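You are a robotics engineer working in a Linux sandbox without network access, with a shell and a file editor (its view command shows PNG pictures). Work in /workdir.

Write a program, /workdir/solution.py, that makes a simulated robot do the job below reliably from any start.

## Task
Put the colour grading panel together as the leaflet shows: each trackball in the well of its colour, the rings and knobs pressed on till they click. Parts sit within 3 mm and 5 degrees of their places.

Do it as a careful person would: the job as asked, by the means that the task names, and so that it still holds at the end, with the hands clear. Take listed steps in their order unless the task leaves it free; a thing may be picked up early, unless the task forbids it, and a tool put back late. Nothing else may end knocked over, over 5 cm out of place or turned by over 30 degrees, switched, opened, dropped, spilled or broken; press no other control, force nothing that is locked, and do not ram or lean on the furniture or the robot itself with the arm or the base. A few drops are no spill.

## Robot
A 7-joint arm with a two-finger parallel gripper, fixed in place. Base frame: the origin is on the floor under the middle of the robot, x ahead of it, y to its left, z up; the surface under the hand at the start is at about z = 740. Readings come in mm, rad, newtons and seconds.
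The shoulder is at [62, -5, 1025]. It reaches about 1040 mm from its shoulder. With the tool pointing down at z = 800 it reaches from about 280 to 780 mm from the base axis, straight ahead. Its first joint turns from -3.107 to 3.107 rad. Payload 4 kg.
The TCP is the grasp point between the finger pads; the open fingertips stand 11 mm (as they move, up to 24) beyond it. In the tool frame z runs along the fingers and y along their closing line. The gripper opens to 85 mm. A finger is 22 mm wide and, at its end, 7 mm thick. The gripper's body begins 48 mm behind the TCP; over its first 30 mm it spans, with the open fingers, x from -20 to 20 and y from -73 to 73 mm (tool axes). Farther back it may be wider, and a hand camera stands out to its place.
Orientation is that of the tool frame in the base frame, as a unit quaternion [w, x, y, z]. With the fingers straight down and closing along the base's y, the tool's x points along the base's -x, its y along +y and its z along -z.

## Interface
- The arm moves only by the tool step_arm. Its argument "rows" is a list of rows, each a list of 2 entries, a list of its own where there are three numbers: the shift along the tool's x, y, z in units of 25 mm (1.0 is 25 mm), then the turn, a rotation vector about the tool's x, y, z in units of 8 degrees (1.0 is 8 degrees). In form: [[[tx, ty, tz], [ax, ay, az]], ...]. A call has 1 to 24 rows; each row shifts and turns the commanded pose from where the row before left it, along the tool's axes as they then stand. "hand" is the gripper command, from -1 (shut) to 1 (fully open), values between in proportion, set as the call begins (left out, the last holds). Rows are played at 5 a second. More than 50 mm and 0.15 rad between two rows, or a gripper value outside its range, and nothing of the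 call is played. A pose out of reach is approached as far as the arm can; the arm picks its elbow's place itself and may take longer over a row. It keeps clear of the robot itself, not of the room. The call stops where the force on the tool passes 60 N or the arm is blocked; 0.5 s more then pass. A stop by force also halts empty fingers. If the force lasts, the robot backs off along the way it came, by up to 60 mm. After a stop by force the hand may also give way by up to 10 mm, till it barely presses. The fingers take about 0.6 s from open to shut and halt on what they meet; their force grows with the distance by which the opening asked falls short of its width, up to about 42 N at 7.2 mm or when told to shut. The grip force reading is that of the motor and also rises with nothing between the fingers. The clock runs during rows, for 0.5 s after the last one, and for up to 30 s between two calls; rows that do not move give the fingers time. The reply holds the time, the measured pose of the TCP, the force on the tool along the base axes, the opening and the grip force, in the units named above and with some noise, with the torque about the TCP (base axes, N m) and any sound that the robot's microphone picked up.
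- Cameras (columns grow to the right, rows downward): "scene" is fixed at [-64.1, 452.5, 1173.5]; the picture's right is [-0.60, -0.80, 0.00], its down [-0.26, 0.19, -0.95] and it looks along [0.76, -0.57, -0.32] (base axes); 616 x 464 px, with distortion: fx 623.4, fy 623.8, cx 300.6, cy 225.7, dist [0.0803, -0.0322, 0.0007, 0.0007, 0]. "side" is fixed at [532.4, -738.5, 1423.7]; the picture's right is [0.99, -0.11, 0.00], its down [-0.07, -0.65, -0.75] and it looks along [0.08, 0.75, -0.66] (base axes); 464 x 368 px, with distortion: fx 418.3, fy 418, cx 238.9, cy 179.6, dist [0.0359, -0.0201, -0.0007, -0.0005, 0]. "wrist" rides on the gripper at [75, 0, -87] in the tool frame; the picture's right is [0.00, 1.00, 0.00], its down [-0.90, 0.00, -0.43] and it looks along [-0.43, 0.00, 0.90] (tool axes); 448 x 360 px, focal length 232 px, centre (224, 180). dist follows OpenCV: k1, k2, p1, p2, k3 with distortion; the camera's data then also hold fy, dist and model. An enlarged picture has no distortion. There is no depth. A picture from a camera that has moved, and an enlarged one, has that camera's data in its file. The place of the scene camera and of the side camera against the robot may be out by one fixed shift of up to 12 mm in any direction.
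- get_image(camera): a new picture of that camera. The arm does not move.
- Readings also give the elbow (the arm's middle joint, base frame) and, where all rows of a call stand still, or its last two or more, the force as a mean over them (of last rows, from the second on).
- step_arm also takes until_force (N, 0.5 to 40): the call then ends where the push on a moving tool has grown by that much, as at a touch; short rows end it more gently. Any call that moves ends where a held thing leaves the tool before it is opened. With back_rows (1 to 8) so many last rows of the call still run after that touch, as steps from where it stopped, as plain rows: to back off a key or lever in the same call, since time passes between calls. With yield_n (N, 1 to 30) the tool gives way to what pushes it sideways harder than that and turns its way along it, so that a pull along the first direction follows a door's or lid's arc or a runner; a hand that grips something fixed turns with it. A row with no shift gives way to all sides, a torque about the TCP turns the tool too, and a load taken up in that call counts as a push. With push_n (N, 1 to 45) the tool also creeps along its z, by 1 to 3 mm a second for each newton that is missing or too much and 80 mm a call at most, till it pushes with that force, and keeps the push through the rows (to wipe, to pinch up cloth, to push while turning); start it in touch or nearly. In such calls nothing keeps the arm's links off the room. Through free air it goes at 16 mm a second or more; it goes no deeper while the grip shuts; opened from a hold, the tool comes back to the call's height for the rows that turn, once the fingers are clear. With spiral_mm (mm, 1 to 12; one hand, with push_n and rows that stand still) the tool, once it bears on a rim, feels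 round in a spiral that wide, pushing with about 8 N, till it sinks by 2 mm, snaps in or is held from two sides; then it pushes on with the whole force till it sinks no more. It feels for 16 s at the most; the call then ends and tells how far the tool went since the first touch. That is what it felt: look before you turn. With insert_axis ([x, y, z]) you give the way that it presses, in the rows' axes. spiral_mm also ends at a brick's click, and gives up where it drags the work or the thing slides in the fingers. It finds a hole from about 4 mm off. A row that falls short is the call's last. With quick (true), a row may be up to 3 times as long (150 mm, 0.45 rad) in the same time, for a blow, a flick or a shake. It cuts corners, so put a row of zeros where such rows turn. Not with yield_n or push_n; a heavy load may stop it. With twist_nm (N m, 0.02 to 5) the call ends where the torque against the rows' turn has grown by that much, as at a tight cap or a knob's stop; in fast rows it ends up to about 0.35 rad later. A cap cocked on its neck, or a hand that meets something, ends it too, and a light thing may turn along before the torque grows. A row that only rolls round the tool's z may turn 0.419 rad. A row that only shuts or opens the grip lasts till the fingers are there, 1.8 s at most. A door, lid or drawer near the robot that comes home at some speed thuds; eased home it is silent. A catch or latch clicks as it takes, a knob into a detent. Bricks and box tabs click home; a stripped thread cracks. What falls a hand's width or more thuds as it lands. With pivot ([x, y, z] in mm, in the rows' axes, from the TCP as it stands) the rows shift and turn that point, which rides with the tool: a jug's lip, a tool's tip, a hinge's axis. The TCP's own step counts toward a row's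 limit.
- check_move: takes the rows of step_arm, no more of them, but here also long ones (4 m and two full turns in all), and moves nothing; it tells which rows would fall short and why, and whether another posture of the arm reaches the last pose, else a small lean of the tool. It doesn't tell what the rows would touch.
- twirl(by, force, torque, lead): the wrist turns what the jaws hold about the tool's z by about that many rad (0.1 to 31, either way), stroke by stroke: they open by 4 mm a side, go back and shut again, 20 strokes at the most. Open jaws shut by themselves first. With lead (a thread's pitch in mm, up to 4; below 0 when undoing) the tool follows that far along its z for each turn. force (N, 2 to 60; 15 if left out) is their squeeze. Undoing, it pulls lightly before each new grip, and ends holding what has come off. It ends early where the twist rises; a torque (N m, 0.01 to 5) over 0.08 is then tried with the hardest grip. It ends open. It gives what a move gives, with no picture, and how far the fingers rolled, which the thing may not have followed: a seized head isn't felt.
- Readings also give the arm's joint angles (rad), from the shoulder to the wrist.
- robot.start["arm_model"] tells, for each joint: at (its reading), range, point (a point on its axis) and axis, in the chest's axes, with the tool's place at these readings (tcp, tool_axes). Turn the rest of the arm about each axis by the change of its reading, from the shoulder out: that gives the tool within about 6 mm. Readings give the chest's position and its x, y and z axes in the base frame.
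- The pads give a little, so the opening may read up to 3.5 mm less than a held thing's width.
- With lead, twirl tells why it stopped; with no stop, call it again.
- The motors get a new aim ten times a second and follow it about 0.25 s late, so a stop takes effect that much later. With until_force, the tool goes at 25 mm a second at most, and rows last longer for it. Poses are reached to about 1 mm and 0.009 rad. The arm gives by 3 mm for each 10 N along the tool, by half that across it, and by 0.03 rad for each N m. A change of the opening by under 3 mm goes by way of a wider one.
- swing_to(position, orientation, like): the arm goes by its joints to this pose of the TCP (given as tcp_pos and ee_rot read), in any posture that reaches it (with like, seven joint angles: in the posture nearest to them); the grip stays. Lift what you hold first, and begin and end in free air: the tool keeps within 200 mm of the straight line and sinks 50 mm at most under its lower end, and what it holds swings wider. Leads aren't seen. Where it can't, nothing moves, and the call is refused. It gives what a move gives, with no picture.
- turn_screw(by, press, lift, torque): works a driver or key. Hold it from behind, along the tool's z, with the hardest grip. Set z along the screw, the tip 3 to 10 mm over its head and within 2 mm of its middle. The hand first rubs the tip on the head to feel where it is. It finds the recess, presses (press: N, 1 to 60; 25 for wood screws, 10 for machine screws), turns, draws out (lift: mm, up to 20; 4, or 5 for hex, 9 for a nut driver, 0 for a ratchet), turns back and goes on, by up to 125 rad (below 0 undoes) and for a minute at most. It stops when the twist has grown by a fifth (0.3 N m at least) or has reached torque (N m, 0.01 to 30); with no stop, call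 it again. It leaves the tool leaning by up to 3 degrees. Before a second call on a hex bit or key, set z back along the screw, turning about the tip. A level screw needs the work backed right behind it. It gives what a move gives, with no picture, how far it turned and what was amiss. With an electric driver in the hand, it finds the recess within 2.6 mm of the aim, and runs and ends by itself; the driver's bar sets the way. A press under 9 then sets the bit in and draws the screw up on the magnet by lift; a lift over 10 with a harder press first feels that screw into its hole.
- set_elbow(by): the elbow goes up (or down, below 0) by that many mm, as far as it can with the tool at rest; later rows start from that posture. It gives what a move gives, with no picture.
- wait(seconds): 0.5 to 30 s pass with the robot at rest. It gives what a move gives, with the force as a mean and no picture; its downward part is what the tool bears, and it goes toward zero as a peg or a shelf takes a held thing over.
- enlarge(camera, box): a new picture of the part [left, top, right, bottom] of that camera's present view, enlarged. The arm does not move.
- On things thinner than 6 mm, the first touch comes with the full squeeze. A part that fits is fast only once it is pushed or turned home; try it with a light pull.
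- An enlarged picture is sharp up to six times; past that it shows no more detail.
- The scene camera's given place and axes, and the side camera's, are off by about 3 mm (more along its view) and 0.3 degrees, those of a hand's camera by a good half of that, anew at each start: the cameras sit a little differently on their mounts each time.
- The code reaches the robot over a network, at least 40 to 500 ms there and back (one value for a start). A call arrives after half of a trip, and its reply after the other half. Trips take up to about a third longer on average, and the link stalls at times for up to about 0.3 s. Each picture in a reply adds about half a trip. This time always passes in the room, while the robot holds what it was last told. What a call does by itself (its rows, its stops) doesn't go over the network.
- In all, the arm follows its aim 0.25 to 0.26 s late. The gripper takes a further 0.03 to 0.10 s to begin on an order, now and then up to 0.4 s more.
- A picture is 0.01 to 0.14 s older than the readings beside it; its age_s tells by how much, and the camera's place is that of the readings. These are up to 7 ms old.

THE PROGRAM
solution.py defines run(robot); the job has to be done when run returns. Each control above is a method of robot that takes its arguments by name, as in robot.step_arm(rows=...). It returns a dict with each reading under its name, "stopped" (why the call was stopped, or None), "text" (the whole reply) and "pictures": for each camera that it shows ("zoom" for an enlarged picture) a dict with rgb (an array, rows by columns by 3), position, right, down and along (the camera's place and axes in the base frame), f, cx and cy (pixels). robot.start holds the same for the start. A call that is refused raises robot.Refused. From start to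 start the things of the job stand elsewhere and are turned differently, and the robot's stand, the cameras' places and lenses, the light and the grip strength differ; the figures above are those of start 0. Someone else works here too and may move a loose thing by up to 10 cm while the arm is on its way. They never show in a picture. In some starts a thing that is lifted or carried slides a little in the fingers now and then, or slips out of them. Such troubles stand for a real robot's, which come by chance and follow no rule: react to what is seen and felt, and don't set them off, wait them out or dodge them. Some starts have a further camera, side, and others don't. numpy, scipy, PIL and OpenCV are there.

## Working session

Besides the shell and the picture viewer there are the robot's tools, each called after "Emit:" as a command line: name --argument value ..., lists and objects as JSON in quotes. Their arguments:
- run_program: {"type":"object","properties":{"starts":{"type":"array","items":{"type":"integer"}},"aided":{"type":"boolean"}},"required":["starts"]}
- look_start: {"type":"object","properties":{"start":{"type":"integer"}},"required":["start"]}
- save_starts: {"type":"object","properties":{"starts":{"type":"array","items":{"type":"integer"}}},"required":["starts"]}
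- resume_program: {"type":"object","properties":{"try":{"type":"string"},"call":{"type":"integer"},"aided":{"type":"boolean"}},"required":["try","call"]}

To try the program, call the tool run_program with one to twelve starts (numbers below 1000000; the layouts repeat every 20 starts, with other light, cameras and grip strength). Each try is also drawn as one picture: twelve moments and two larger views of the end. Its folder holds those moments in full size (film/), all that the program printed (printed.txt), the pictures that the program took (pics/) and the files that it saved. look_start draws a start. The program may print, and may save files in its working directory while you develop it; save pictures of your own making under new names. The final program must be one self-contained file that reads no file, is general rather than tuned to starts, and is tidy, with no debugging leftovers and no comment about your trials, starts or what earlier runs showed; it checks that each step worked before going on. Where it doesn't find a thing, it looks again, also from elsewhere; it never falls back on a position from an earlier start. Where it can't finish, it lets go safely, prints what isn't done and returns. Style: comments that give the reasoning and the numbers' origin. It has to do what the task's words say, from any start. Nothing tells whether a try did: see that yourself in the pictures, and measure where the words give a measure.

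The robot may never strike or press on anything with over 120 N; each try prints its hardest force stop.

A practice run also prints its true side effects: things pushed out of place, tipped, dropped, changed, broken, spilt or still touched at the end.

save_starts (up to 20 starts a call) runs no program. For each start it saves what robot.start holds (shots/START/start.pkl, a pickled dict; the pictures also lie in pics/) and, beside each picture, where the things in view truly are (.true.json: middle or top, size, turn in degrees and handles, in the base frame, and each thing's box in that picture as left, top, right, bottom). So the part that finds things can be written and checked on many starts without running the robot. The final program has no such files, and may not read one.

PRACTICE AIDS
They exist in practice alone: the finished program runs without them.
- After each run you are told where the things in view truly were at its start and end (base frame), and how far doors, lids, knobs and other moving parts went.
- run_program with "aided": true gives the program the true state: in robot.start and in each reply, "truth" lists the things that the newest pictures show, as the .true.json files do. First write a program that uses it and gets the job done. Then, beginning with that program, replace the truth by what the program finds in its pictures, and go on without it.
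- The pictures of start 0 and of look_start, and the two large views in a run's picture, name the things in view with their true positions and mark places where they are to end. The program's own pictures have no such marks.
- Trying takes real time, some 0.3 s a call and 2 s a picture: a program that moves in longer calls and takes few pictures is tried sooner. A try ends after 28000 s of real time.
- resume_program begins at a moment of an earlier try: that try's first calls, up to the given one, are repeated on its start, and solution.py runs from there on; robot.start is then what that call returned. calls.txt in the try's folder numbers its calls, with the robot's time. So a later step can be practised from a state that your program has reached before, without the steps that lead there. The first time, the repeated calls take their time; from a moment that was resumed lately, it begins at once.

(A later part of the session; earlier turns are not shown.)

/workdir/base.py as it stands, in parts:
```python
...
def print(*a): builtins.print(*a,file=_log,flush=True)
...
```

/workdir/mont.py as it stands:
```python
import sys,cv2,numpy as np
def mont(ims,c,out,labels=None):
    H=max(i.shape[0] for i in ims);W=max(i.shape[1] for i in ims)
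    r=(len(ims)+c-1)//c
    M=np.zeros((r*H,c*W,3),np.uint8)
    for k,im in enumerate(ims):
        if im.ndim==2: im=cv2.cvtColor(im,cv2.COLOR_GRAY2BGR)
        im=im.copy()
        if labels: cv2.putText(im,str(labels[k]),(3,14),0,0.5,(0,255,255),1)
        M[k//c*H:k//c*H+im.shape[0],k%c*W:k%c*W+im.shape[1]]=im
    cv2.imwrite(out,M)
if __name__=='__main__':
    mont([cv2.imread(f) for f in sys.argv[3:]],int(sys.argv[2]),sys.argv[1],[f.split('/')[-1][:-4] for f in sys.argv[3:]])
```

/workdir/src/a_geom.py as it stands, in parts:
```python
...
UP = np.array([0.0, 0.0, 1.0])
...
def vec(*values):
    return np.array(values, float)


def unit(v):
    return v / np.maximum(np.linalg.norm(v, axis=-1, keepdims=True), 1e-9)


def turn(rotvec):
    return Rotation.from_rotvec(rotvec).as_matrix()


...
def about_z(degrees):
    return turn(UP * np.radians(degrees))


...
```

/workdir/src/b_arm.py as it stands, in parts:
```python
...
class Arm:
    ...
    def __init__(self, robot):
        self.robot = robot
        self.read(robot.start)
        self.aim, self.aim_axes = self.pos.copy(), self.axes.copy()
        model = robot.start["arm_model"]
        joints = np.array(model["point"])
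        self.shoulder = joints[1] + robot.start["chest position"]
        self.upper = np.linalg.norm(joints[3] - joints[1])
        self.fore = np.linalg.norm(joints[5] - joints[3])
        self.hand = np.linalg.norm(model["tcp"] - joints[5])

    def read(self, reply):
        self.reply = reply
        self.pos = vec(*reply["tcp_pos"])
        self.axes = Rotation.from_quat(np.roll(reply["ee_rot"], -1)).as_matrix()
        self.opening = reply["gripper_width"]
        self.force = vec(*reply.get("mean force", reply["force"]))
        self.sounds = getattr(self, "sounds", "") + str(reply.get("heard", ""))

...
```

View /workdir/v/a.png

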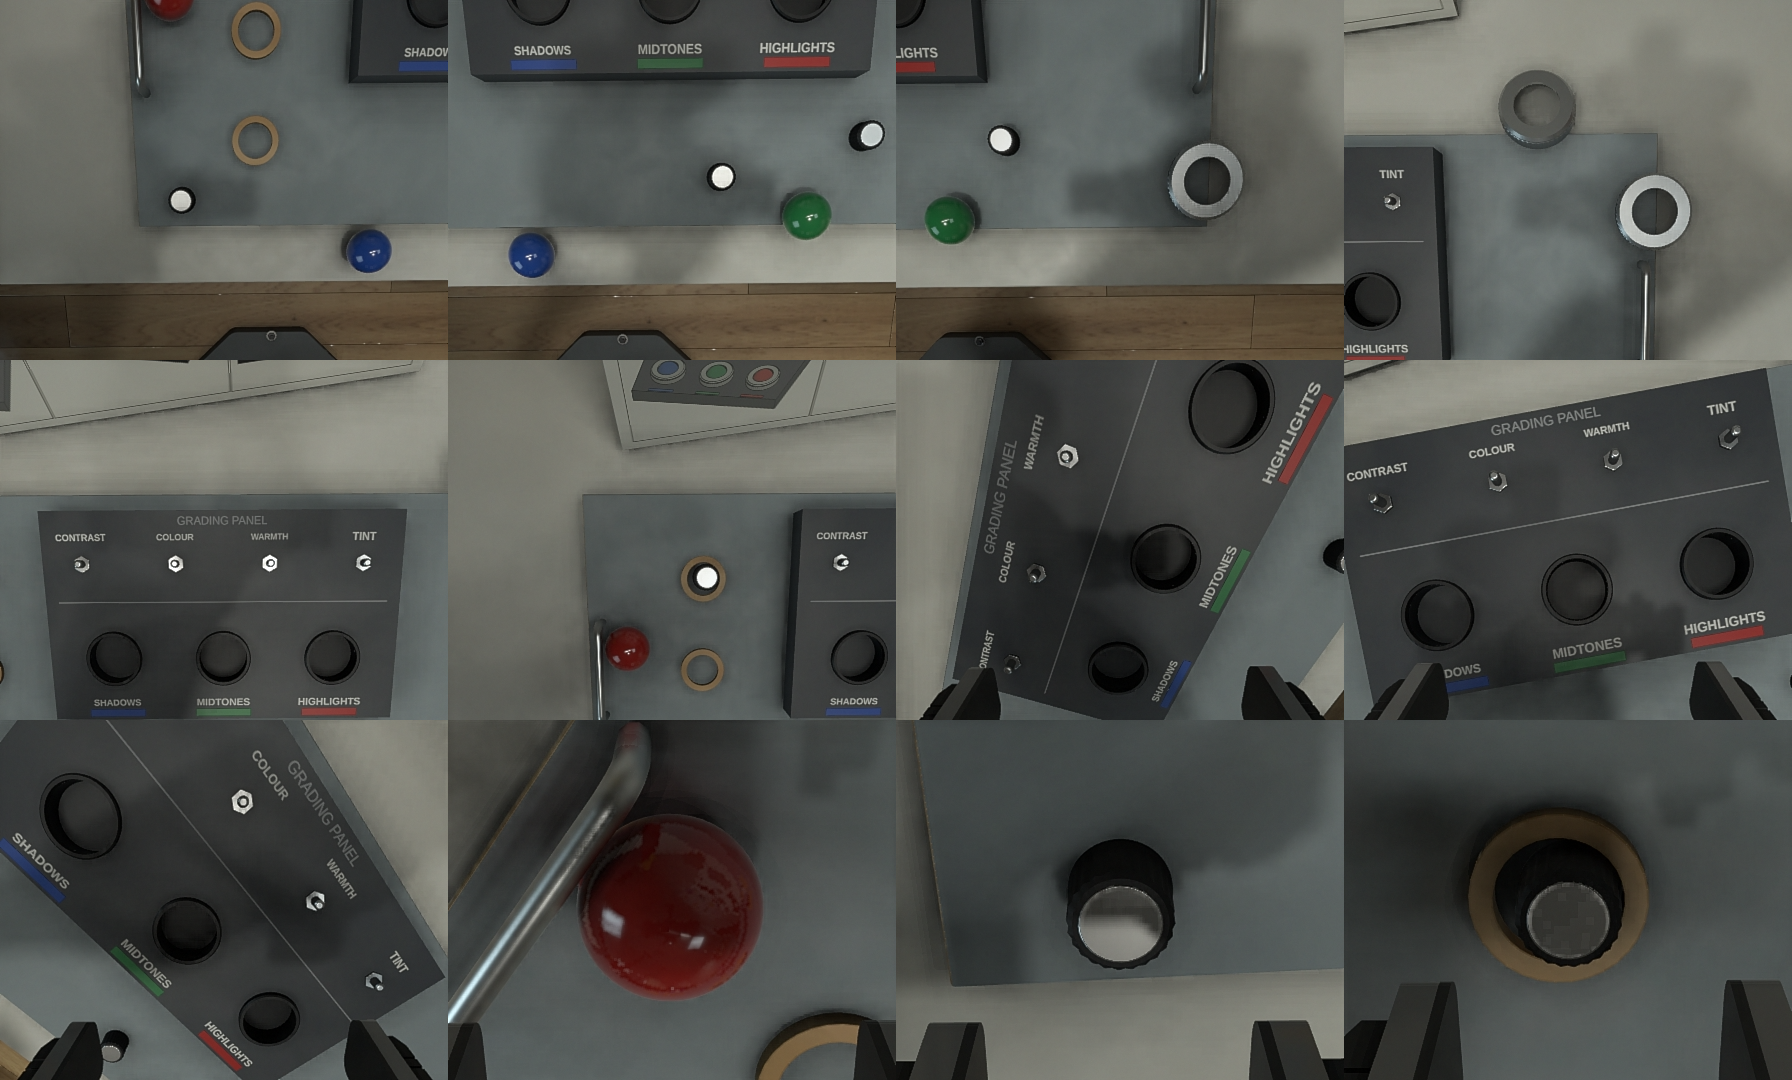

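Emit:
run_program --starts '[0,1,5,6,7,8,10,13,14,15,17,18]' --aided true

```text
start 0: the program ran to its end; ended at 67 s after 39 calls; force stops 0; side effects: none; picture: runs/011_start0/film.png
truly, at the start (base frame, mm): blue trackball middle [568.0, 109.0, 769.0], turned 110.0 degrees; green trackball middle [698.0, 237.0, 769.0], turned -142.0 degrees; red trackball middle [521.0, -52.0, 769.0], turned -128.0 degrees; trackball ring middle [551.0, -179.0, 758.0], turned -67.0 degrees; trackball ring middle [691.0, -311.0, 758.0], turned 149.0 degrees; trackball ring middle [507.0, -316.0, 754.0], turned -115.0 degrees; panel knob middle [765.0, -183.0, 760.0], turned -8.0 degrees; panel knob middle [623.0, -290.0, 760.0], turned -120.0 degrees; panel knob middle [481.0, 112.0, 750.0], turned 90.0 degrees; panel knob middle [517.0, 164.0, 760.0], turned -140.0 degrees; panel parts board middle [640.0, -20.0, 761.0], turned -90.0 degrees; grading panel middle [685.0, -20.0, 771.0], turned -90.0 degrees
truly, at the end (base frame, mm): blue trackball middle [568.0, 109.0, 769.0], turned 110.0 degrees; green trackball middle [698.0, 237.0, 769.0], turned -142.0 degrees; red trackball middle [521.0, -52.0, 769.0], turned -128.0 degrees; trackball ring middle [551.0, -179.0, 758.0], turned -67.0 degrees; trackball ring middle [691.0, -311.0, 758.0], turned 149.0 degrees; trackball ring middle [507.0, -316.0, 754.0], turned -115.0 degrees; panel knob middle [765.0, -183.0, 760.0], turned -8.0 degrees; panel knob middle [623.0, -290.0, 760.0], turned -120.0 degrees; panel knob middle [481.0, 112.0, 750.0], turned 90.0 degrees; panel knob middle [517.0, 164.0, 760.0], turned -140.0 degrees; panel parts board middle [640.0, -20.0, 761.0], turned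 -90.0 degrees; grading panel middle [685.0, -20.0, 771.0], turned -90.0 degrees; red t-shirt middle [844.0, -589.0, 774.0]

start 1: the program ran to its end; ended at 56 s after 39 calls; force stops 0; side effects: none; picture: runs/011_start1/film.png
truly, at the start (base frame, mm): blue trackball middle [679.0, 203.0, 769.0], turned 20.0 degrees; green trackball middle [585.0, 291.0, 769.0], turned 157.0 degrees; red trackball middle [717.0, 292.0, 769.0], turned 7.0 degrees; trackball ring middle [558.0, -266.0, 758.0], turned -127.0 degrees; trackball ring middle [528.0, -141.0, 758.0], turned -65.0 degrees; trackball ring middle [709.0, -212.0, 758.0], turned -174.0 degrees; panel knob middle [648.0, -191.0, 760.0], turned -30.0 degrees; panel knob middle [800.0, 27.0, 749.0], turned 112.0 degrees; panel knob middle [481.0, -17.0, 749.0], turned 10.0 degrees; panel knob middle [474.0, -212.0, 749.0], turned 13.0 degrees; panel parts board middle [640.0, 30.0, 761.0], turned -90.0 degrees; grading panel middle [685.0, 30.0, 771.0], turned -90.0 degrees
truly, at the end (base frame, mm): blue trackball middle [679.0, 203.0, 769.0], turned 20.0 degrees; green trackball middle [585.0, 291.0, 769.0], turned 157.0 degrees; red trackball middle [717.0, 292.0, 769.0], turned 7.0 degrees; trackball ring middle [558.0, -266.0, 758.0], turned -127.0 degrees; trackball ring middle [528.0, -141.0, 758.0], turned -65.0 degrees; trackball ring middle [709.0, -212.0, 758.0], turned -174.0 degrees; panel knob middle [648.0, -191.0, 760.0], turned -30.0 degrees; panel knob middle [800.0, 27.0, 749.0], turned 112.0 degrees; panel knob middle [481.0, -17.0, 749.0], turned 10.0 degrees; panel knob middle [474.0, -212.0, 749.0], turned 13.0 degrees; panel parts board middle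 [640.0, 30.0, 761.0], turned -90.0 degrees; grading panel middle [685.0, 30.0, 771.0], turned -90.0 degrees; red t-shirt middle [844.0, -539.0, 774.0]

start 5: the program ran to its end; ended at 65 s after 39 calls; force stops 0; side effects: none; picture: runs/011_start5/film.png
truly, at the start (base frame, mm): blue trackball middle [636.0, 166.0, 769.0], turned -103.0 degrees; green trackball middle [422.0, 87.0, 769.0], turned -18.0 degrees; red trackball middle [510.0, 197.0, 769.0], turned -116.0 degrees; trackball ring middle [384.0, -296.0, 754.0], turned 103.0 degrees; trackball ring middle [647.0, -283.0, 758.0], turned 52.0 degrees; trackball ring middle [534.0, -377.0, 756.0], turned -37.0 degrees; panel knob middle [410.0, 38.0, 760.0], turned 167.0 degrees; panel knob middle [375.0, -96.0, 749.0], turned 178.0 degrees; panel knob middle [449.0, -214.0, 760.0], turned 130.0 degrees; panel knob middle [602.0, -358.0, 760.0], turned -113.0 degrees; grading panel middle [585.0, -70.0, 771.0], turned -90.0 degrees; panel parts board middle [540.0, -70.0, 761.0], turned -90.0 degrees; grading panel leaflet middle [888.0, -129.0, 873.0], turned -90.0 degrees
truly, at the end (base frame, mm): blue trackball middle [636.0, 166.0, 769.0], turned -103.0 degrees; green trackball middle [422.0, 87.0, 769.0], turned -18.0 degrees; red trackball middle [510.0, 197.0, 769.0], turned -116.0 degrees; trackball ring middle [384.0, -296.0, 754.0], turned 103.0 degrees; trackball ring middle [647.0, -283.0, 758.0], turned 52.0 degrees; trackball ring middle [534.0, -377.0, 756.0], turned -37.0 degrees; panel knob middle [410.0, 38.0, 760.0], turned 167.0 degrees; panel knob middle [375.0, -96.0, 749.0], turned 178.0 degrees; panel knob middle [449.0, -214.0, 760.0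], turned 130.0 degrees; panel knob middle [602.0, -358.0, 760.0], turned -113.0 degrees; grading panel middle [585.0, -70.0, 771.0], turned -90.0 degrees; panel parts board middle [540.0, -70.0, 761.0], turned -90.0 degrees; red t-shirt middle [744.0, -640.0, 774.0]; grading panel leaflet middle [888.0, -129.0, 873.0], turned -90.0 degrees

start 6: the program ran to its end; ended at 48 s after 39 calls; force stops 0; side effects: none; picture: runs/011_start6/film.png
truly, at the start (base frame, mm): blue trackball middle [375.0, 152.0, 758.0], turned -17.0 degrees; green trackball middle [375.0, 23.0, 758.0], turned 45.0 degrees; red trackball middle [540.0, 235.0, 769.0], turned -172.0 degrees; trackball ring middle [403.0, -91.0, 758.0], turned 176.0 degrees; trackball ring middle [489.0, -266.0, 758.0], turned 45.0 degrees; trackball ring middle [582.0, -195.0, 758.0], turned -18.0 degrees; panel knob middle [486.0, -130.0, 760.0], turned 94.0 degrees; panel knob middle [613.0, 319.0, 760.0], turned -126.0 degrees; panel knob middle [440.0, 140.0, 760.0], turned -68.0 degrees; panel knob middle [574.0, -288.0, 750.0], turned 179.0 degrees
truly, at the end (base frame, mm): blue trackball middle [375.0, 152.0, 758.0], turned -17.0 degrees; green trackball middle [375.0, 23.0, 758.0], turned 45.0 degrees; red trackball middle [540.0, 235.0, 769.0], turned -172.0 degrees; trackball ring middle [403.0, -91.0, 758.0], turned 176.0 degrees; trackball ring middle [489.0, -266.0, 758.0], turned 45.0 degrees; trackball ring middle [582.0, -195.0, 758.0], turned -18.0 degrees; panel knob middle [486.0, -130.0, 760.0], turned 94.0 degrees; panel knob middle [613.0, 319.0, 760.0], turned -126.0 degrees; panel knob middle [440.0, 140.0, 760.0], turned -68.0 degrees;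 panel knob middle [574.0, -288.0, 750.0], turned 179.0 degrees; red t-shirt middle [744.0, -539.0, 774.0]; grading panel middle [585.0, 30.0, 771.0], turned -90.0 degrees; panel parts board middle [540.0, 30.0, 761.0], turned -90.0 degrees; grading panel leaflet middle [878.0, -52.0, 873.0], turned -99.0 degrees

start 7: the program ran to its end; ended at 53 s after 39 calls; force stops 0; side effects: none; picture: runs/011_start7/film.png
truly, at the start (base frame, mm): blue trackball middle [470.0, -40.0, 769.0], turned 158.0 degrees; green trackball middle [510.0, -107.0, 769.0], turned 92.0 degrees; red trackball middle [763.0, -212.0, 758.0], turned -46.0 degrees; trackball ring middle [434.0, -138.0, 754.0], turned -17.0 degrees; trackball ring middle [466.0, -416.0, 756.0], turned -20.0 degrees; trackball ring middle [580.0, -377.0, 758.0], turned -91.0 degrees; panel knob middle [524.0, -58.0, 760.0], turned 44.0 degrees; panel knob middle [746.0, 31.0, 749.0], turned -56.0 degrees; panel knob middle [528.0, 153.0, 760.0], turned 109.0 degrees; panel knob middle [511.0, -288.0, 760.0], turned -29.0 degrees
truly, at the end (base frame, mm): blue trackball middle [470.0, -40.0, 769.0], turned 158.0 degrees; green trackball middle [510.0, -107.0, 769.0], turned 92.0 degrees; red trackball middle [763.0, -212.0, 758.0], turned -46.0 degrees; trackball ring middle [434.0, -138.0, 754.0], turned -17.0 degrees; trackball ring middle [466.0, -416.0, 756.0], turned -20.0 degrees; trackball ring middle [580.0, -377.0, 758.0], turned -91.0 degrees; panel knob middle [524.0, -58.0, 760.0], turned 44.0 degrees; panel knob middle [746.0, 31.0, 749.0], turned -56.0 degrees; panel knob middle [528.0, 153.0, 760.0], turned 109.0 degrees; panel knob middle [511.0,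 -288.0, 760.0], turned -29.0 degrees; panel parts board middle [590.0, -120.0, 761.0], turned -90.0 degrees; grading panel middle [635.0, -120.0, 771.0], turned -90.0 degrees; red t-shirt middle [794.0, -689.0, 774.0]

start 8: the program ran to its end; ended at 55 s after 39 calls; force stops 0; side effects: none; picture: runs/011_start8/film.png
truly, at the start (base frame, mm): blue trackball middle [713.0, 221.0, 769.0], turned -24.0 degrees; green trackball middle [483.0, 91.0, 769.0], turned 176.0 degrees; red trackball middle [710.0, 150.0, 769.0], turned -129.0 degrees; trackball ring middle [621.0, -272.0, 758.0], turned -94.0 degrees; trackball ring middle [680.0, -378.0, 755.0], turned 93.0 degrees; trackball ring middle [546.0, -369.0, 758.0], turned 117.0 degrees; panel knob middle [653.0, 228.0, 760.0], turned 85.0 degrees; panel knob middle [454.0, 47.0, 760.0], turned -71.0 degrees; panel knob middle [518.0, -59.0, 760.0], turned 157.0 degrees; panel knob middle [560.0, -245.0, 760.0], turned -154.0 degrees
truly, at the end (base frame, mm): blue trackball middle [713.0, 221.0, 769.0], turned -24.0 degrees; green trackball middle [483.0, 91.0, 769.0], turned 176.0 degrees; red trackball middle [710.0, 150.0, 769.0], turned -129.0 degrees; trackball ring middle [621.0, -272.0, 758.0], turned -94.0 degrees; trackball ring middle [680.0, -378.0, 755.0], turned 93.0 degrees; trackball ring middle [546.0, -369.0, 758.0], turned 117.0 degrees; panel knob middle [653.0, 228.0, 760.0], turned 85.0 degrees; panel knob middle [454.0, 47.0, 760.0], turned -71.0 degrees; panel knob middle [518.0, -59.0, 760.0], turned 157.0 degrees; panel knob middle [560.0, -245.0, 760.0], turned -154.0 degrees; red t-shirt middle [794.0, -639.0, 774.0]; grading panel middle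 [635.0, -70.0, 771.0], turned -90.0 degrees; panel parts board middle [590.0, -70.0, 761.0], turned -90.0 degrees; grading panel leaflet middle [896.0, -103.0, 873.0], turned -82.0 degrees

start 10: the program ran to its end; ended at 66 s after 39 calls; force stops 0; side effects: none; picture: runs/011_start10/film.png
truly, at the start (base frame, mm): blue trackball middle [712.0, -87.0, 758.0], turned -71.0 degrees; green trackball middle [667.0, 75.0, 769.0], turned -31.0 degrees; red trackball middle [402.0, -18.0, 769.0], turned 90.0 degrees; trackball ring middle [618.0, -424.0, 757.0], turned 141.0 degrees; trackball ring middle [380.0, -326.0, 753.0], turned 13.0 degrees; trackball ring middle [662.0, -328.0, 758.0], turned 173.0 degrees; panel knob middle [379.0, 52.0, 750.0], turned 89.0 degrees; panel knob middle [500.0, 56.0, 760.0], turned -118.0 degrees; panel knob middle [462.0, -273.0, 760.0], turned 80.0 degrees; panel knob middle [717.0, -34.0, 749.0], turned -33.0 degrees; panel parts board middle [540.0, -120.0, 761.0], turned -90.0 degrees; grading panel middle [585.0, -120.0, 771.0], turned -90.0 degrees
truly, at the end (base frame, mm): blue trackball middle [712.0, -87.0, 758.0], turned -71.0 degrees; green trackball middle [667.0, 75.0, 769.0], turned -31.0 degrees; red trackball middle [402.0, -18.0, 769.0], turned 90.0 degrees; trackball ring middle [618.0, -424.0, 757.0], turned 141.0 degrees; trackball ring middle [380.0, -326.0, 753.0], turned 13.0 degrees; trackball ring middle [662.0, -328.0, 758.0], turned 173.0 degrees; panel knob middle [379.0, 52.0, 750.0], turned 89.0 degrees; panel knob middle [500.0, 56.0, 760.0], turned -118.0 degrees; panel knob middle [462.0, -273.0, 760.0], turned 80.0 degrees; panel knob middle [717.0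, -34.0, 749.0], turned -33.0 degrees; red t-shirt middle [744.0, -689.0, 774.0]; grading panel middle [585.0, -120.0, 771.0], turned -90.0 degrees; panel parts board middle [540.0, -120.0, 761.0], turned -90.0 degrees; grading panel leaflet middle [866.0, -146.0, 873.0], turned -95.0 degrees

start 13: the program ran to its end; ended at 64 s after 39 calls; force stops 0; side effects: none; picture: runs/011_start13/film.png
truly, at the start (base frame, mm): blue trackball middle [681.0, 199.0, 769.0], turned -178.0 degrees; green trackball middle [555.0, 80.0, 769.0], turned 149.0 degrees; red trackball middle [505.0, 242.0, 769.0], turned -48.0 degrees; trackball ring middle [523.0, -143.0, 758.0], turned 122.0 degrees; trackball ring middle [525.0, -49.0, 758.0], turned -50.0 degrees; trackball ring middle [714.0, -278.0, 755.0], turned -129.0 degrees; panel knob middle [514.0, -214.0, 760.0], turned 29.0 degrees; panel knob middle [532.0, 25.0, 760.0], turned -149.0 degrees; panel knob middle [815.0, 137.0, 749.0], turned -81.0 degrees; panel knob middle [476.0, 91.0, 750.0], turned -97.0 degrees; panel parts board middle [640.0, 30.0, 761.0], turned -90.0 degrees; grading panel middle [685.0, 30.0, 771.0], turned -90.0 degrees
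truly, at the end (base frame, mm): blue trackball middle [681.0, 199.0, 769.0], turned -178.0 degrees; green trackball middle [555.0, 80.0, 769.0], turned 149.0 degrees; red trackball middle [505.0, 242.0, 769.0], turned -48.0 degrees; trackball ring middle [523.0, -143.0, 758.0], turned 122.0 degrees; trackball ring middle [525.0, -49.0, 758.0], turned -50.0 degrees; trackball ring middle [714.0, -278.0, 755.0], turned -129.0 degrees; panel knob middle [514.0, -214.0, 760.0], turned 29.0 degrees; panel knob middle [532.0, 25.0, 760.0], turned -149.0 degrees; panel knob middle [815.0, 137.0, 749.0], turned -81.0 degrees; panel knob middle [476.0, 91.0, 750.0], turned -97.0 degrees; red t-shirt middle [844.0, -539.0, 774.0]; grading panel middle [685.0, 30.0, 771.0], turned -90.0 degrees; panel parts board middle [640.0, 30.0, 761.0], turned -90.0 degrees; grading panel leaflet middle [981.0, 48.0, 873.0], turned -98.0 degrees

start 14: the program ran to its end; ended at 66 s after 39 calls; force stops 0; side effects: none; picture: runs/011_start14/film.png
truly, at the start (base frame, mm): blue trackball middle [648.0, 241.0, 769.0], turned 69.0 degrees; green trackball middle [712.0, 280.0, 769.0], turned 16.0 degrees; red trackball middle [586.0, 86.0, 769.0], turned -115.0 degrees; trackball ring middle [488.0, -286.0, 754.0], turned -40.0 degrees; trackball ring middle [594.0, -319.0, 758.0], turned -36.0 degrees; trackball ring middle [791.0, -264.0, 755.0], turned 137.0 degrees; panel knob middle [513.0, -46.0, 760.0], turned -37.0 degrees; panel knob middle [529.0, 108.0, 760.0], turned 118.0 degrees; panel knob middle [472.0, 209.0, 749.0], turned -113.0 degrees; panel knob middle [468.0, 137.0, 749.0], turned -177.0 degrees; panel parts board middle [640.0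, -20.0, 761.0], turned -90.0 degrees; grading panel middle [685.0, -20.0, 771.0], turned -90.0 degrees
truly, at the end (base frame, mm): blue trackball middle [648.0, 241.0, 769.0], turned 69.0 degrees; green trackball middle [712.0, 280.0, 769.0], turned 16.0 degrees; red trackball middle [586.0, 86.0, 769.0], turned -115.0 degrees; trackball ring middle [488.0, -286.0, 754.0], turned -40.0 degrees; trackball ring middle [594.0, -319.0, 758.0], turned -36.0 degrees; trackball ring middle [791.0, -264.0, 755.0], turned 137.0 degrees; panel knob middle [513.0, -46.0, 760.0], turned -37.0 degrees; panel knob middle [529.0, 108.0, 760.0], turned 118.0 degrees; panel knob middle [472.0, 209.0, 749.0], turned -113.0 degrees; panel knob middle [468.0, 137.0, 749.0], turned -177.0 degrees; panel parts board middle [640.0, -20.0, 761.0], turned -90.0 degrees; grading panel middle [685.0, -20.0, 771.0], turned -90.0 degrees; red t-shirt middle [844.0, -590.0, 774.0]

start 15: the program ran to its end; ended at 57 s after 39 calls; force stops 0; side effects: none; picture: runs/011_start15/film.png
truly, at the start (base frame, mm): blue trackball middle [512.0, -109.0, 769.0], turned -22.0 degrees; green trackball middle [420.0, -40.0, 758.0], turned -85.0 degrees; red trackball middle [567.0, 244.0, 769.0], turned -75.0 degrees; trackball ring middle [480.0, -301.0, 758.0], turned 83.0 degrees; trackball ring middle [497.0, -208.0, 758.0], turned -100.0 degrees; trackball ring middle [673.0, -327.0, 756.0], turned 128.0 degrees; panel knob middle [559.0, -222.0, 760.0], turned -47.0 degrees; panel knob middle [727.0, 221.0, 760.0], turned 23.0 degrees; panel knob middle [437.0, -128.0, 749.0], turned 80.0 degrees; panel knob middle [429.0, 64.0, 750.0], turned -93.0 degrees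; grading panel middle [635.0, -20.0, 771.0], turned -90.0 degrees; panel parts board middle [590.0, -20.0, 761.0], turned -90.0 degrees; grading panel leaflet middle [917.0, -88.0, 873.0], turned -87.0 degrees
truly, at the end (base frame, mm): blue trackball middle [512.0, -109.0, 769.0], turned -22.0 degrees; green trackball middle [420.0, -40.0, 758.0], turned -85.0 degrees; red trackball middle [567.0, 244.0, 769.0], turned -75.0 degrees; trackball ring middle [480.0, -301.0, 758.0], turned 83.0 degrees; trackball ring middle [497.0, -208.0, 758.0], turned -100.0 degrees; trackball ring middle [673.0, -327.0, 756.0], turned 128.0 degrees; panel knob middle [559.0, -222.0, 760.0], turned -47.0 degrees; panel knob middle [727.0, 221.0, 760.0], turned 23.0 degrees; panel knob middle [437.0, -128.0, 749.0], turned 80.0 degrees; panel knob middle [429.0, 64.0, 750.0], turned -93.0 degrees; red t-shirt middle [794.0, -589.0, 774.0]; grading panel middle [635.0, -20.0, 771.0], turned -90.0 degrees; panel parts board middle [590.0, -20.0, 761.0], turned -90.0 degrees; grading panel leaflet middle [917.0, -88.0, 873.0], turned -87.0 degrees

start 17: the program ran to its end; ended at 56 s after 39 calls; force stops 0; side effects: none; picture: runs/011_start17/film.png
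truly, at the start (base frame, mm): blue trackball middle [547.0, 76.0, 769.0], turned -120.0 degrees; green trackball middle [676.0, 103.0, 769.0], turned -14.0 degrees; red trackball middle [478.0, 123.0, 769.0], turned -2.0 degrees; trackball ring middle [513.0, -408.0, 758.0], turned 89.0 degrees; trackball ring middle [446.0, -320.0, 757.0], turned 50.0 degrees; trackball ring middle [745.0, -384.0, 754.0], turned 33.0 degrees; panel knob middle [471.0, 68.0, 760.0], turned 3.0 degrees; panel knob middle [755.0, -9.0, 749.0], turned 70.0 degrees; panel knob middle [425.0, -204.0, 749.0], turned 0.0 degrees; panel knob middle [431.0, -112.0, 750.0], turned -82.0 degrees; panel parts board middle [590.0, -170.0, 761.0], turned -90.0 degrees; grading panel middle [635.0, -170.0, 771.0], turned -90.0 degrees
truly, at the end (base frame, mm): blue trackball middle [547.0, 76.0, 769.0], turned -120.0 degrees; green trackball middle [676.0, 103.0, 769.0], turned -14.0 degrees; red trackball middle [478.0, 123.0, 769.0], turned -2.0 degrees; trackball ring middle [513.0, -408.0, 758.0], turned 89.0 degrees; trackball ring middle [446.0, -320.0, 757.0], turned 50.0 degrees; trackball ring middle [745.0, -384.0, 754.0], turned 33.0 degrees; panel knob middle [471.0, 68.0, 760.0], turned 3.0 degrees; panel knob middle [755.0, -9.0, 749.0], turned 70.0 degrees; panel knob middle [425.0, -204.0, 749.0], turned 0.0 degrees; panel knob middle [431.0, -112.0, 750.0], turned -82.0 degrees; panel parts board middle [590.0, -170.0, 761.0], turned -90.0 degrees; grading panel middle [635.0, -170.0, 771.0], turned -90.0 degrees; grading panel leaflet middle [923.0, -273.0, 873.0], turned -90.0 degrees; red t-shirt middle [794.0, -740.0, 774.0]

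start 18: the program ran to its end; ended at 55 s after 39 calls; force stops 0; side effects: none; picture: runs/011_start18/film.png
truly, at the start (base frame, mm): blue trackball middle [664.0, 135.0, 769.0], turned -83.0 degrees; green trackball middle [478.0, 146.0, 769.0], turned -109.0 degrees; red trackball middle [709.0, 14.0, 758.0], turned 149.0 degrees; trackball ring middle [407.0, -279.0, 758.0], turned 90.0 degrees; trackball ring middle [441.0, -167.0, 758.0], turned -91.0 degrees; trackball ring middle [612.0, -418.0, 758.0], turned -94.0 degrees; panel knob middle [402.0, 105.0, 760.0], turned 25.0 degrees; panel knob middle [412.0, -105.0, 760.0], turned 35.0 degrees; panel knob middle [642.0, -360.0, 760.0], turned 37.0 degrees; panel knob middle [729.0, -264.0, 749.0], turned -81.0 degrees; panel parts board middle [540.0, -120.0, 761.0], turned -90.0 degrees; grading panel middle [585.0, -120.0, 771.0], turned -90.0 degrees
truly, at the end (base frame, mm): blue trackball middle [664.0, 135.0, 769.0], turned -83.0 degrees; green trackball middle [478.0, 146.0, 769.0], turned -109.0 degrees; red trackball middle [709.0, 14.0, 758.0], turned 149.0 degrees; trackball ring middle [407.0, -279.0, 758.0], turned 90.0 degrees; trackball ring middle [441.0, -167.0, 758.0], turned -91.0 degrees; trackball ring middle [612.0, -418.0, 758.0], turned -94.0 degrees; panel knob middle [402.0, 105.0, 760.0], turned 25.0 degrees; panel knob middle [412.0, -105.0, 760.0], turned 35.0 degrees; panel knob middle [642.0, -360.0, 760.0], turned 37.0 degrees; panel knob middle [729.0, -264.0, 749.0], turned -81.0 degrees; grading panel middle [585.0, -120.0, 771.0], turned -90.0 degrees; red t-shirt middle [744.0, -689.0, 774.0]; panel parts board middle [540.0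, -120.0, 761.0], turned -90.0 degrees; grading panel leaflet middle [878.0, -99.0, 873.0], turned -97.0 degrees
```

```bash
cd /workdir; ls runs/01[01]*/data.pkl | wc -l; python3 -c "
import pickle,glob,numpy as np,cv2
from mont import mont
ims=[];lab=[]
for k in [6,8,14,3,7,16,10,13]:
    D=pickle.load(open(glob.glob(f'runs/01[01]_start{k}/data.pkl')[0],'rb'))
    for s in D['shots']:
        d=s['P']-D['board']
        if s['tag']=='trackball ring' and abs(d[0])<85 and abs(d[1])>250: ims.append(s['pic']['rgb'][:,:,::-1]); lab.append(f'{k} {d[:2]}')
mont([cv2.resize(i,None,fx=.75,fy=.75,interpolation=cv2.INTER_AREA) for i in ims],4,'v/a.png',lab)
"
```

```text
16
```

View /workdir/v/a.png

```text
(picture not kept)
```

```bash
cd /workdir; ls . src; ls -d runs/01*
```

```text
.:
base.py
collect.py
e1.py
e2.py
e3.py
e4.py
e5.py
e6.py
e7.py
lay.py
mont.py
pics
runs
shots
solution.py
src
start0
v
vis.py

src:
a_geom.py
b_arm.py
runs/010_start12
runs/010_start16
runs/010_start2
runs/010_start3
runs/011_start0
runs/011_start1
runs/011_start10
runs/011_start13
runs/011_start14
runs/011_start15
runs/011_start17
runs/011_start18
runs/011_start5
runs/011_start6
runs/011_start7
runs/011_start8
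```

```bash
cd /workdir; cat > src/c_pic.py <<'E'


# ---------------------------------------------------------------- pictures

class Picture:
    """A picture with its camera. `fix` is a shift and a turn of the camera in its own axes."""

    def __init__(self, data, fix=np.zeros(6)):
        self.data = data
        axes = Rotation.from_matrix(np.stack([data["right"], data["down"], data["along"]], 1)).as_matrix()
        self.eye = data["position"] + axes @ fix[:3]
        self.axes = axes @ turn(fix[3:])
        self.size = vec(*data["rgb"].shape[1::-1])
        self.hidden = np.zeros(data["rgb"].shape[:2], np.float32)

    @cached_property
    def log(self):
        """Log colour turns light and shade into offsets; the 10 keeps the grain of black in check."""
        log = np.log(self.data["rgb"].astype(np.float32) + 10)
        return log - np.median((log - log.mean(2, keepdims=True))[::4, ::4], axis=(0, 1))

    @cached_property
    def grey(self):
        return self.log.mean(2)

    def tint(self, colour):
        """By how much one colour channel stands above both of the others."""
        others = np.delete(self.log, COLOURS.index(colour), 2)
        return self.log[..., COLOURS.index(colour)] - others.max(2)

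    def project(self, points):
        data, seen = self.data, (points - self.eye) @ self.axes
        xy = seen[..., :2] / np.maximum(seen[..., 2:], 1.0)
        if "dist" in data:
            r2 = np.minimum((xy ** 2).sum(-1, keepdims=True), 1.0)
            xy = xy * (1 + data["dist"][0] * r2 + data["dist"][1] * r2 ** 2)
        return xy * [data["f"], data.get("fy", data["f"])] + [data["cx"], data["cy"]]

    def scale(self, point):
        """Pixels per mm at this point."""
        return self.data["f"] / max((point - self.eye) @ self.axes[:, 2], 1.0)

    def sample(self, image, pixels):
        grid = (pixels.reshape(-1, pixels.shape[-2], 2) - 0.5).astype(np.float32)
        values = cv2.remap(image, grid, None, cv2.INTER_LINEAR, borderMode=cv2.BORDER_REPLICATE)
        return values.reshape(pixels.shape[:-1] + image.shape[2:])

    def shows(self, pixels):
        inside = ((pixels > 2) & (pixels < self.size - 2)).all(-1)
        return inside & (self.sample(self.hidden, pixels) < 0.5)

    def hide(self, boxes):
        """Mark what these boxes, each given by its corners, cover."""
        for corners in boxes:
            hull = cv2.convexHull(np.clip(self.project(corners), -9000, 9000).astype(np.int32))
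            cv2.fillConvexPoly(self.hidden, hull, 1.0)

    def flatten(self, image, grid):
        """The image as seen from straight above on a level grid of points, and where it is valid."""
        pixels = self.project(grid)
        coarse = np.linalg.norm(grid[0, 1] - grid[0, 0]) * self.scale(grid.mean((0, 1)))
        if coarse > 1:
            image = cv2.GaussianBlur(image, (0, 0), 0.4 * min(coarse, 8))
        return self.sample(image, pixels), self.shows(pixels)

    def normals(self, points, outward, along):
        """Pixels of edge points, and the unit normals there that point to the `outward` side."""
        pixels = self.project(points)
        normal = unit(self.project(points + 0.1 * along) - pixels)[..., ::-1] * [1, -1]
        side = ((self.project(points + 0.1 * outward) - pixels) * normal).sum(-1, keepdims=True)
        return pixels, normal * np.where(side < 0, -1, 1)

    def edges(self, image, pixels, normals, signs, reach):
        """The strongest edge within `reach` px along each normal: its pixel and its strength.

        signs: 1 where the image must rise along the normal, -1 where it must fall, 0 for either.
        """
        steps = np.arange(-np.ceil(reach) - 1, np.ceil(reach) + 1.1, 0.5)
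        lines = pixels[:, None] + steps[:, None] * normals[:, None]
        across = normals[:, None, ::-1] * [1, -1]
        values = sum(self.sample(image, lines + k * across) for k in (-1, 0, 1)) / 3
        slope = ndimage.gaussian_filter1d(values.reshape(*lines.shape[:2], -1), 1.6, 1, 1, mode="nearest")
        slope = np.where(signs[:, None] == 0, np.linalg.norm(slope, axis=2) / np.sqrt(slope.shape[2]),
                         signs[:, None] * slope.mean(2))
        peak = (slope[:, 1:-1] > slope[:, :-2]) & (slope[:, 1:-1] >= slope[:, 2:])
        best = 1 + np.argmax(peak * slope[:, 1:-1] * np.exp(-0.5 * (steps[1:-1] / reach) ** 2), 1)
        low, mid, high = (slope[np.arange(len(best)), best + k] for k in (-1, 0, 1))
        offset = steps[best] + 0.25 * np.clip((high - low) / np.maximum(2 * mid - low - high, 1e-9), -1, 1)
        found = pixels + offset[:, None] * normals
        return found, np.maximum(mid, 0) * peak.any(1) * self.shows(found[None])[0]


def level_grid(centre, half, cell):
    """Points on a level square around `centre`; the first index runs along x, the second along y."""
    ticks = np.arange(-half, half + cell / 2, cell)
    return centre + np.stack([*np.meshgrid(ticks, ticks, indexing="ij"), np.zeros((len(ticks),) * 2)], -1)


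def peaks(score, floor, apart, most):
    """Indices of the highest local maxima above `floor`, best first."""
    found = np.argwhere((score == ndimage.maximum_filter(score, apart)) & (score > floor))
    return [tuple(i) for i in sorted(found, key=lambda i: -score[tuple(i)])[:most]]
E
sed -i 's/^from dataclasses.*/&\nfrom functools import cached_property/; s/^UP = .*/&\nCOLOURS = ("red", "green", "blue")/' src/a_geom.py
cat > dev.py <<'E'
import glob,pickle,sys,os,time
exec(''.join(open(f).read() for f in sorted(glob.glob('/workdir/src/*.py'))))
from mont import mont
def data(k): return pickle.load(open(glob.glob(f'/workdir/runs/01[01]_start{k}/data.pkl')[0],'rb'))
KS=[0,1,2,3,5,6,7,8,10,12,13,14,15,16,17,18]
np.set_printoptions(precision=2,suppress=True,linewidth=170)
E
cat > t_geom.py <<'E'
from dev import *
# bundle adjust with free geometry
def model(g):
    bx0,bx1,bl,lx,lw,ri,ro,ch,wx,bz=g
    P=[];O=[];S=[];G=[]
    def line(a,b,out,sign,n,gid):
        for t in np.linspace(0.08,0.92,n): P.append(vec(*a)*(1-t)+vec(*b)*t); O.append(vec(*out)); S.append(sign); G.append(gid)
    for s in(-1,1):
        line((80*s,-135,0),(80*s,135,0),(s,0,0),0,24,0); line((-80,135*s,0),(80,135*s,0),(0,s,0),0,16,0)
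        line((lx+s*lw,-125,0),(lx+s*lw,125,0),(s,0,0),-1,24,1)
    for y in(-85,0,85):
        line((bx0,y-bl,bz),(bx0,y+bl,bz),(-1,0,0),0,8,2); line((bx1,y-bl,bz),(bx1,y+bl,bz),(1,0,0),0,8,2)
        for s in(-1,1): line((bx0+1,y+s*bl,bz),(bx1-1,y+s*bl,bz),(0,s,0),0,4,3)
        for t in np.arange(24)*np.pi/12:
            n=vec(np.cos(t),np.sin(t),0); P.append(vec(wx,y,ch)+ri*n); O.append(n); S.append(1); G.append(4)
            P.append(vec(wx,y,ch)+ro*n); O.append(n); S.append(-1); G.append(5)
    return np.array(P),np.array(O),np.array(S),np.array(G)
g0=vec(-77,-71,22,14,0.5,18.7,21.3,4.5,-30,0)
for k in KS[:10]:
    D=data(k); C=D['board']+[45,0,28]
    sh=[s for s in D['shots'] if s['tag']=='calib']
    x=np.r_[np.zeros(10),g0]
    def world(x):
        P,O,S,G=model(x[10:]); R=about_z(x[3]); return C+x[:3]+P@R.T,O@R.T,S,G
    def fix(x): return np.r_[x[4:7],np.radians(x[7:10])]
    for reach in(8,4,2,1.5):
        P,O,S,G=world(x); obs=[]
        for s in sh:
            p=Picture(s['pic'],fix(x)); u,n=p.normals(P,O,np.cross(UP,O)); f,st=p.edges(p.log,u,n,S,reach); obs.append((f,n,np.minimum(st/0.03,1)*(st>0.01)))
        def res(y):
            P=world(y)[0]
            return np.concatenate([w*((Picture(s['pic'],fix(y)).project(P)-f)*n).sum(1) for s,(f,n,w) in zip(sh,obs)]+[y[4:7]/30,y[7:10]/3,(y[10:]-g0)*(3 if reach>3 else 0.05)])
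        r=least_squares(res,x,loss='cauchy',f_scale=reach/6); x=r.x
    print(k,'panel',x[:4],'fix',x[4:10],'geo',x[10:],np.median(np.abs(r.fun[r.fun!=0])).round(2))
E
python3 t_geom.py
```

```text
0 panel [0.41 2.1  0.52 1.08] fix [-0.94  0.56 -2.78 -0.01  0.22 -0.82] geo [-79.91 -68.77  22.04  13.5    0.68  18.57  20.38   4.39 -30.03   0.14] 0.15
1 panel [ 0.66 -1.03  0.31  0.65] fix [-0.09  0.82  1.53 -0.21  0.22 -0.52] geo [-79.85 -68.51  21.84  13.5    0.6   18.6   20.4    4.49 -30.01   0.29] 0.12
2 panel [ 1.14  1.21 -0.54 -0.35] fix [-0.3  -0.36 -2.86 -0.17  0.03  0.14] geo [-79.82 -68.73  21.99  13.51   0.77  18.45  20.33   4.   -30.02   0.36] 0.13
3 panel [ 0.63  0.51 -0.28 -0.04] fix [-0.73 -1.05  1.67 -0.15 -0.04  0.14] geo [-79.58 -68.49  21.97  13.59   0.73  18.42  20.38   4.53 -29.84   0.93] 0.15
5 panel [ 1.66 -0.59 -0.93 -0.18] fix [-0.39  0.78  1.72 -0.1  -0.21  0.15] geo [-79.79 -68.8   22.01  13.5    0.73  18.44  20.39   4.47 -29.96   0.43] 0.12
6 panel [-0.12  1.73  0.63 -0.65] fix [ 1.16  0.96 -1.76  0.15 -0.07  0.69] geo [-79.75 -68.44  21.85  13.56   0.6   18.62  20.39   4.54 -29.95   0.5 ] 0.12
7 panel [-0.46  1.22 -0.17 -0.21] fix [-0.9   2.49 -1.17 -0.05 -0.08  0.1 ] geo [-79.83 -68.82  22.07  13.51   0.71  18.5   20.36   4.48 -29.99   0.31] 0.12
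8 panel [-1.27 -0.49  0.29  1.21] fix [ 0.14 -0.61  0.08 -0.11  0.23 -0.87] geo [-79.78 -68.76  22.05  13.52   0.72  18.5   20.36   4.56 -29.99   0.43] 0.14
10 panel [-0.99 -1.47  0.29  0.22] fix [-0.06 -0.02 -3.92 -0.01  0.04 -0.1 ] geo [-79.68 -68.71  22.07  13.57   0.77  20.82  19.19   0.1  -29.39   0.72] 0.17
12 panel [ 1.46  0.66  0.03 -0.12] fix [ 0.14  0.18  1.06 -0.04 -0.15  0.42] geo [-79.86 -68.65  21.98  13.52   0.65  18.52  20.35   4.57 -30.02   0.29] 0.13
```

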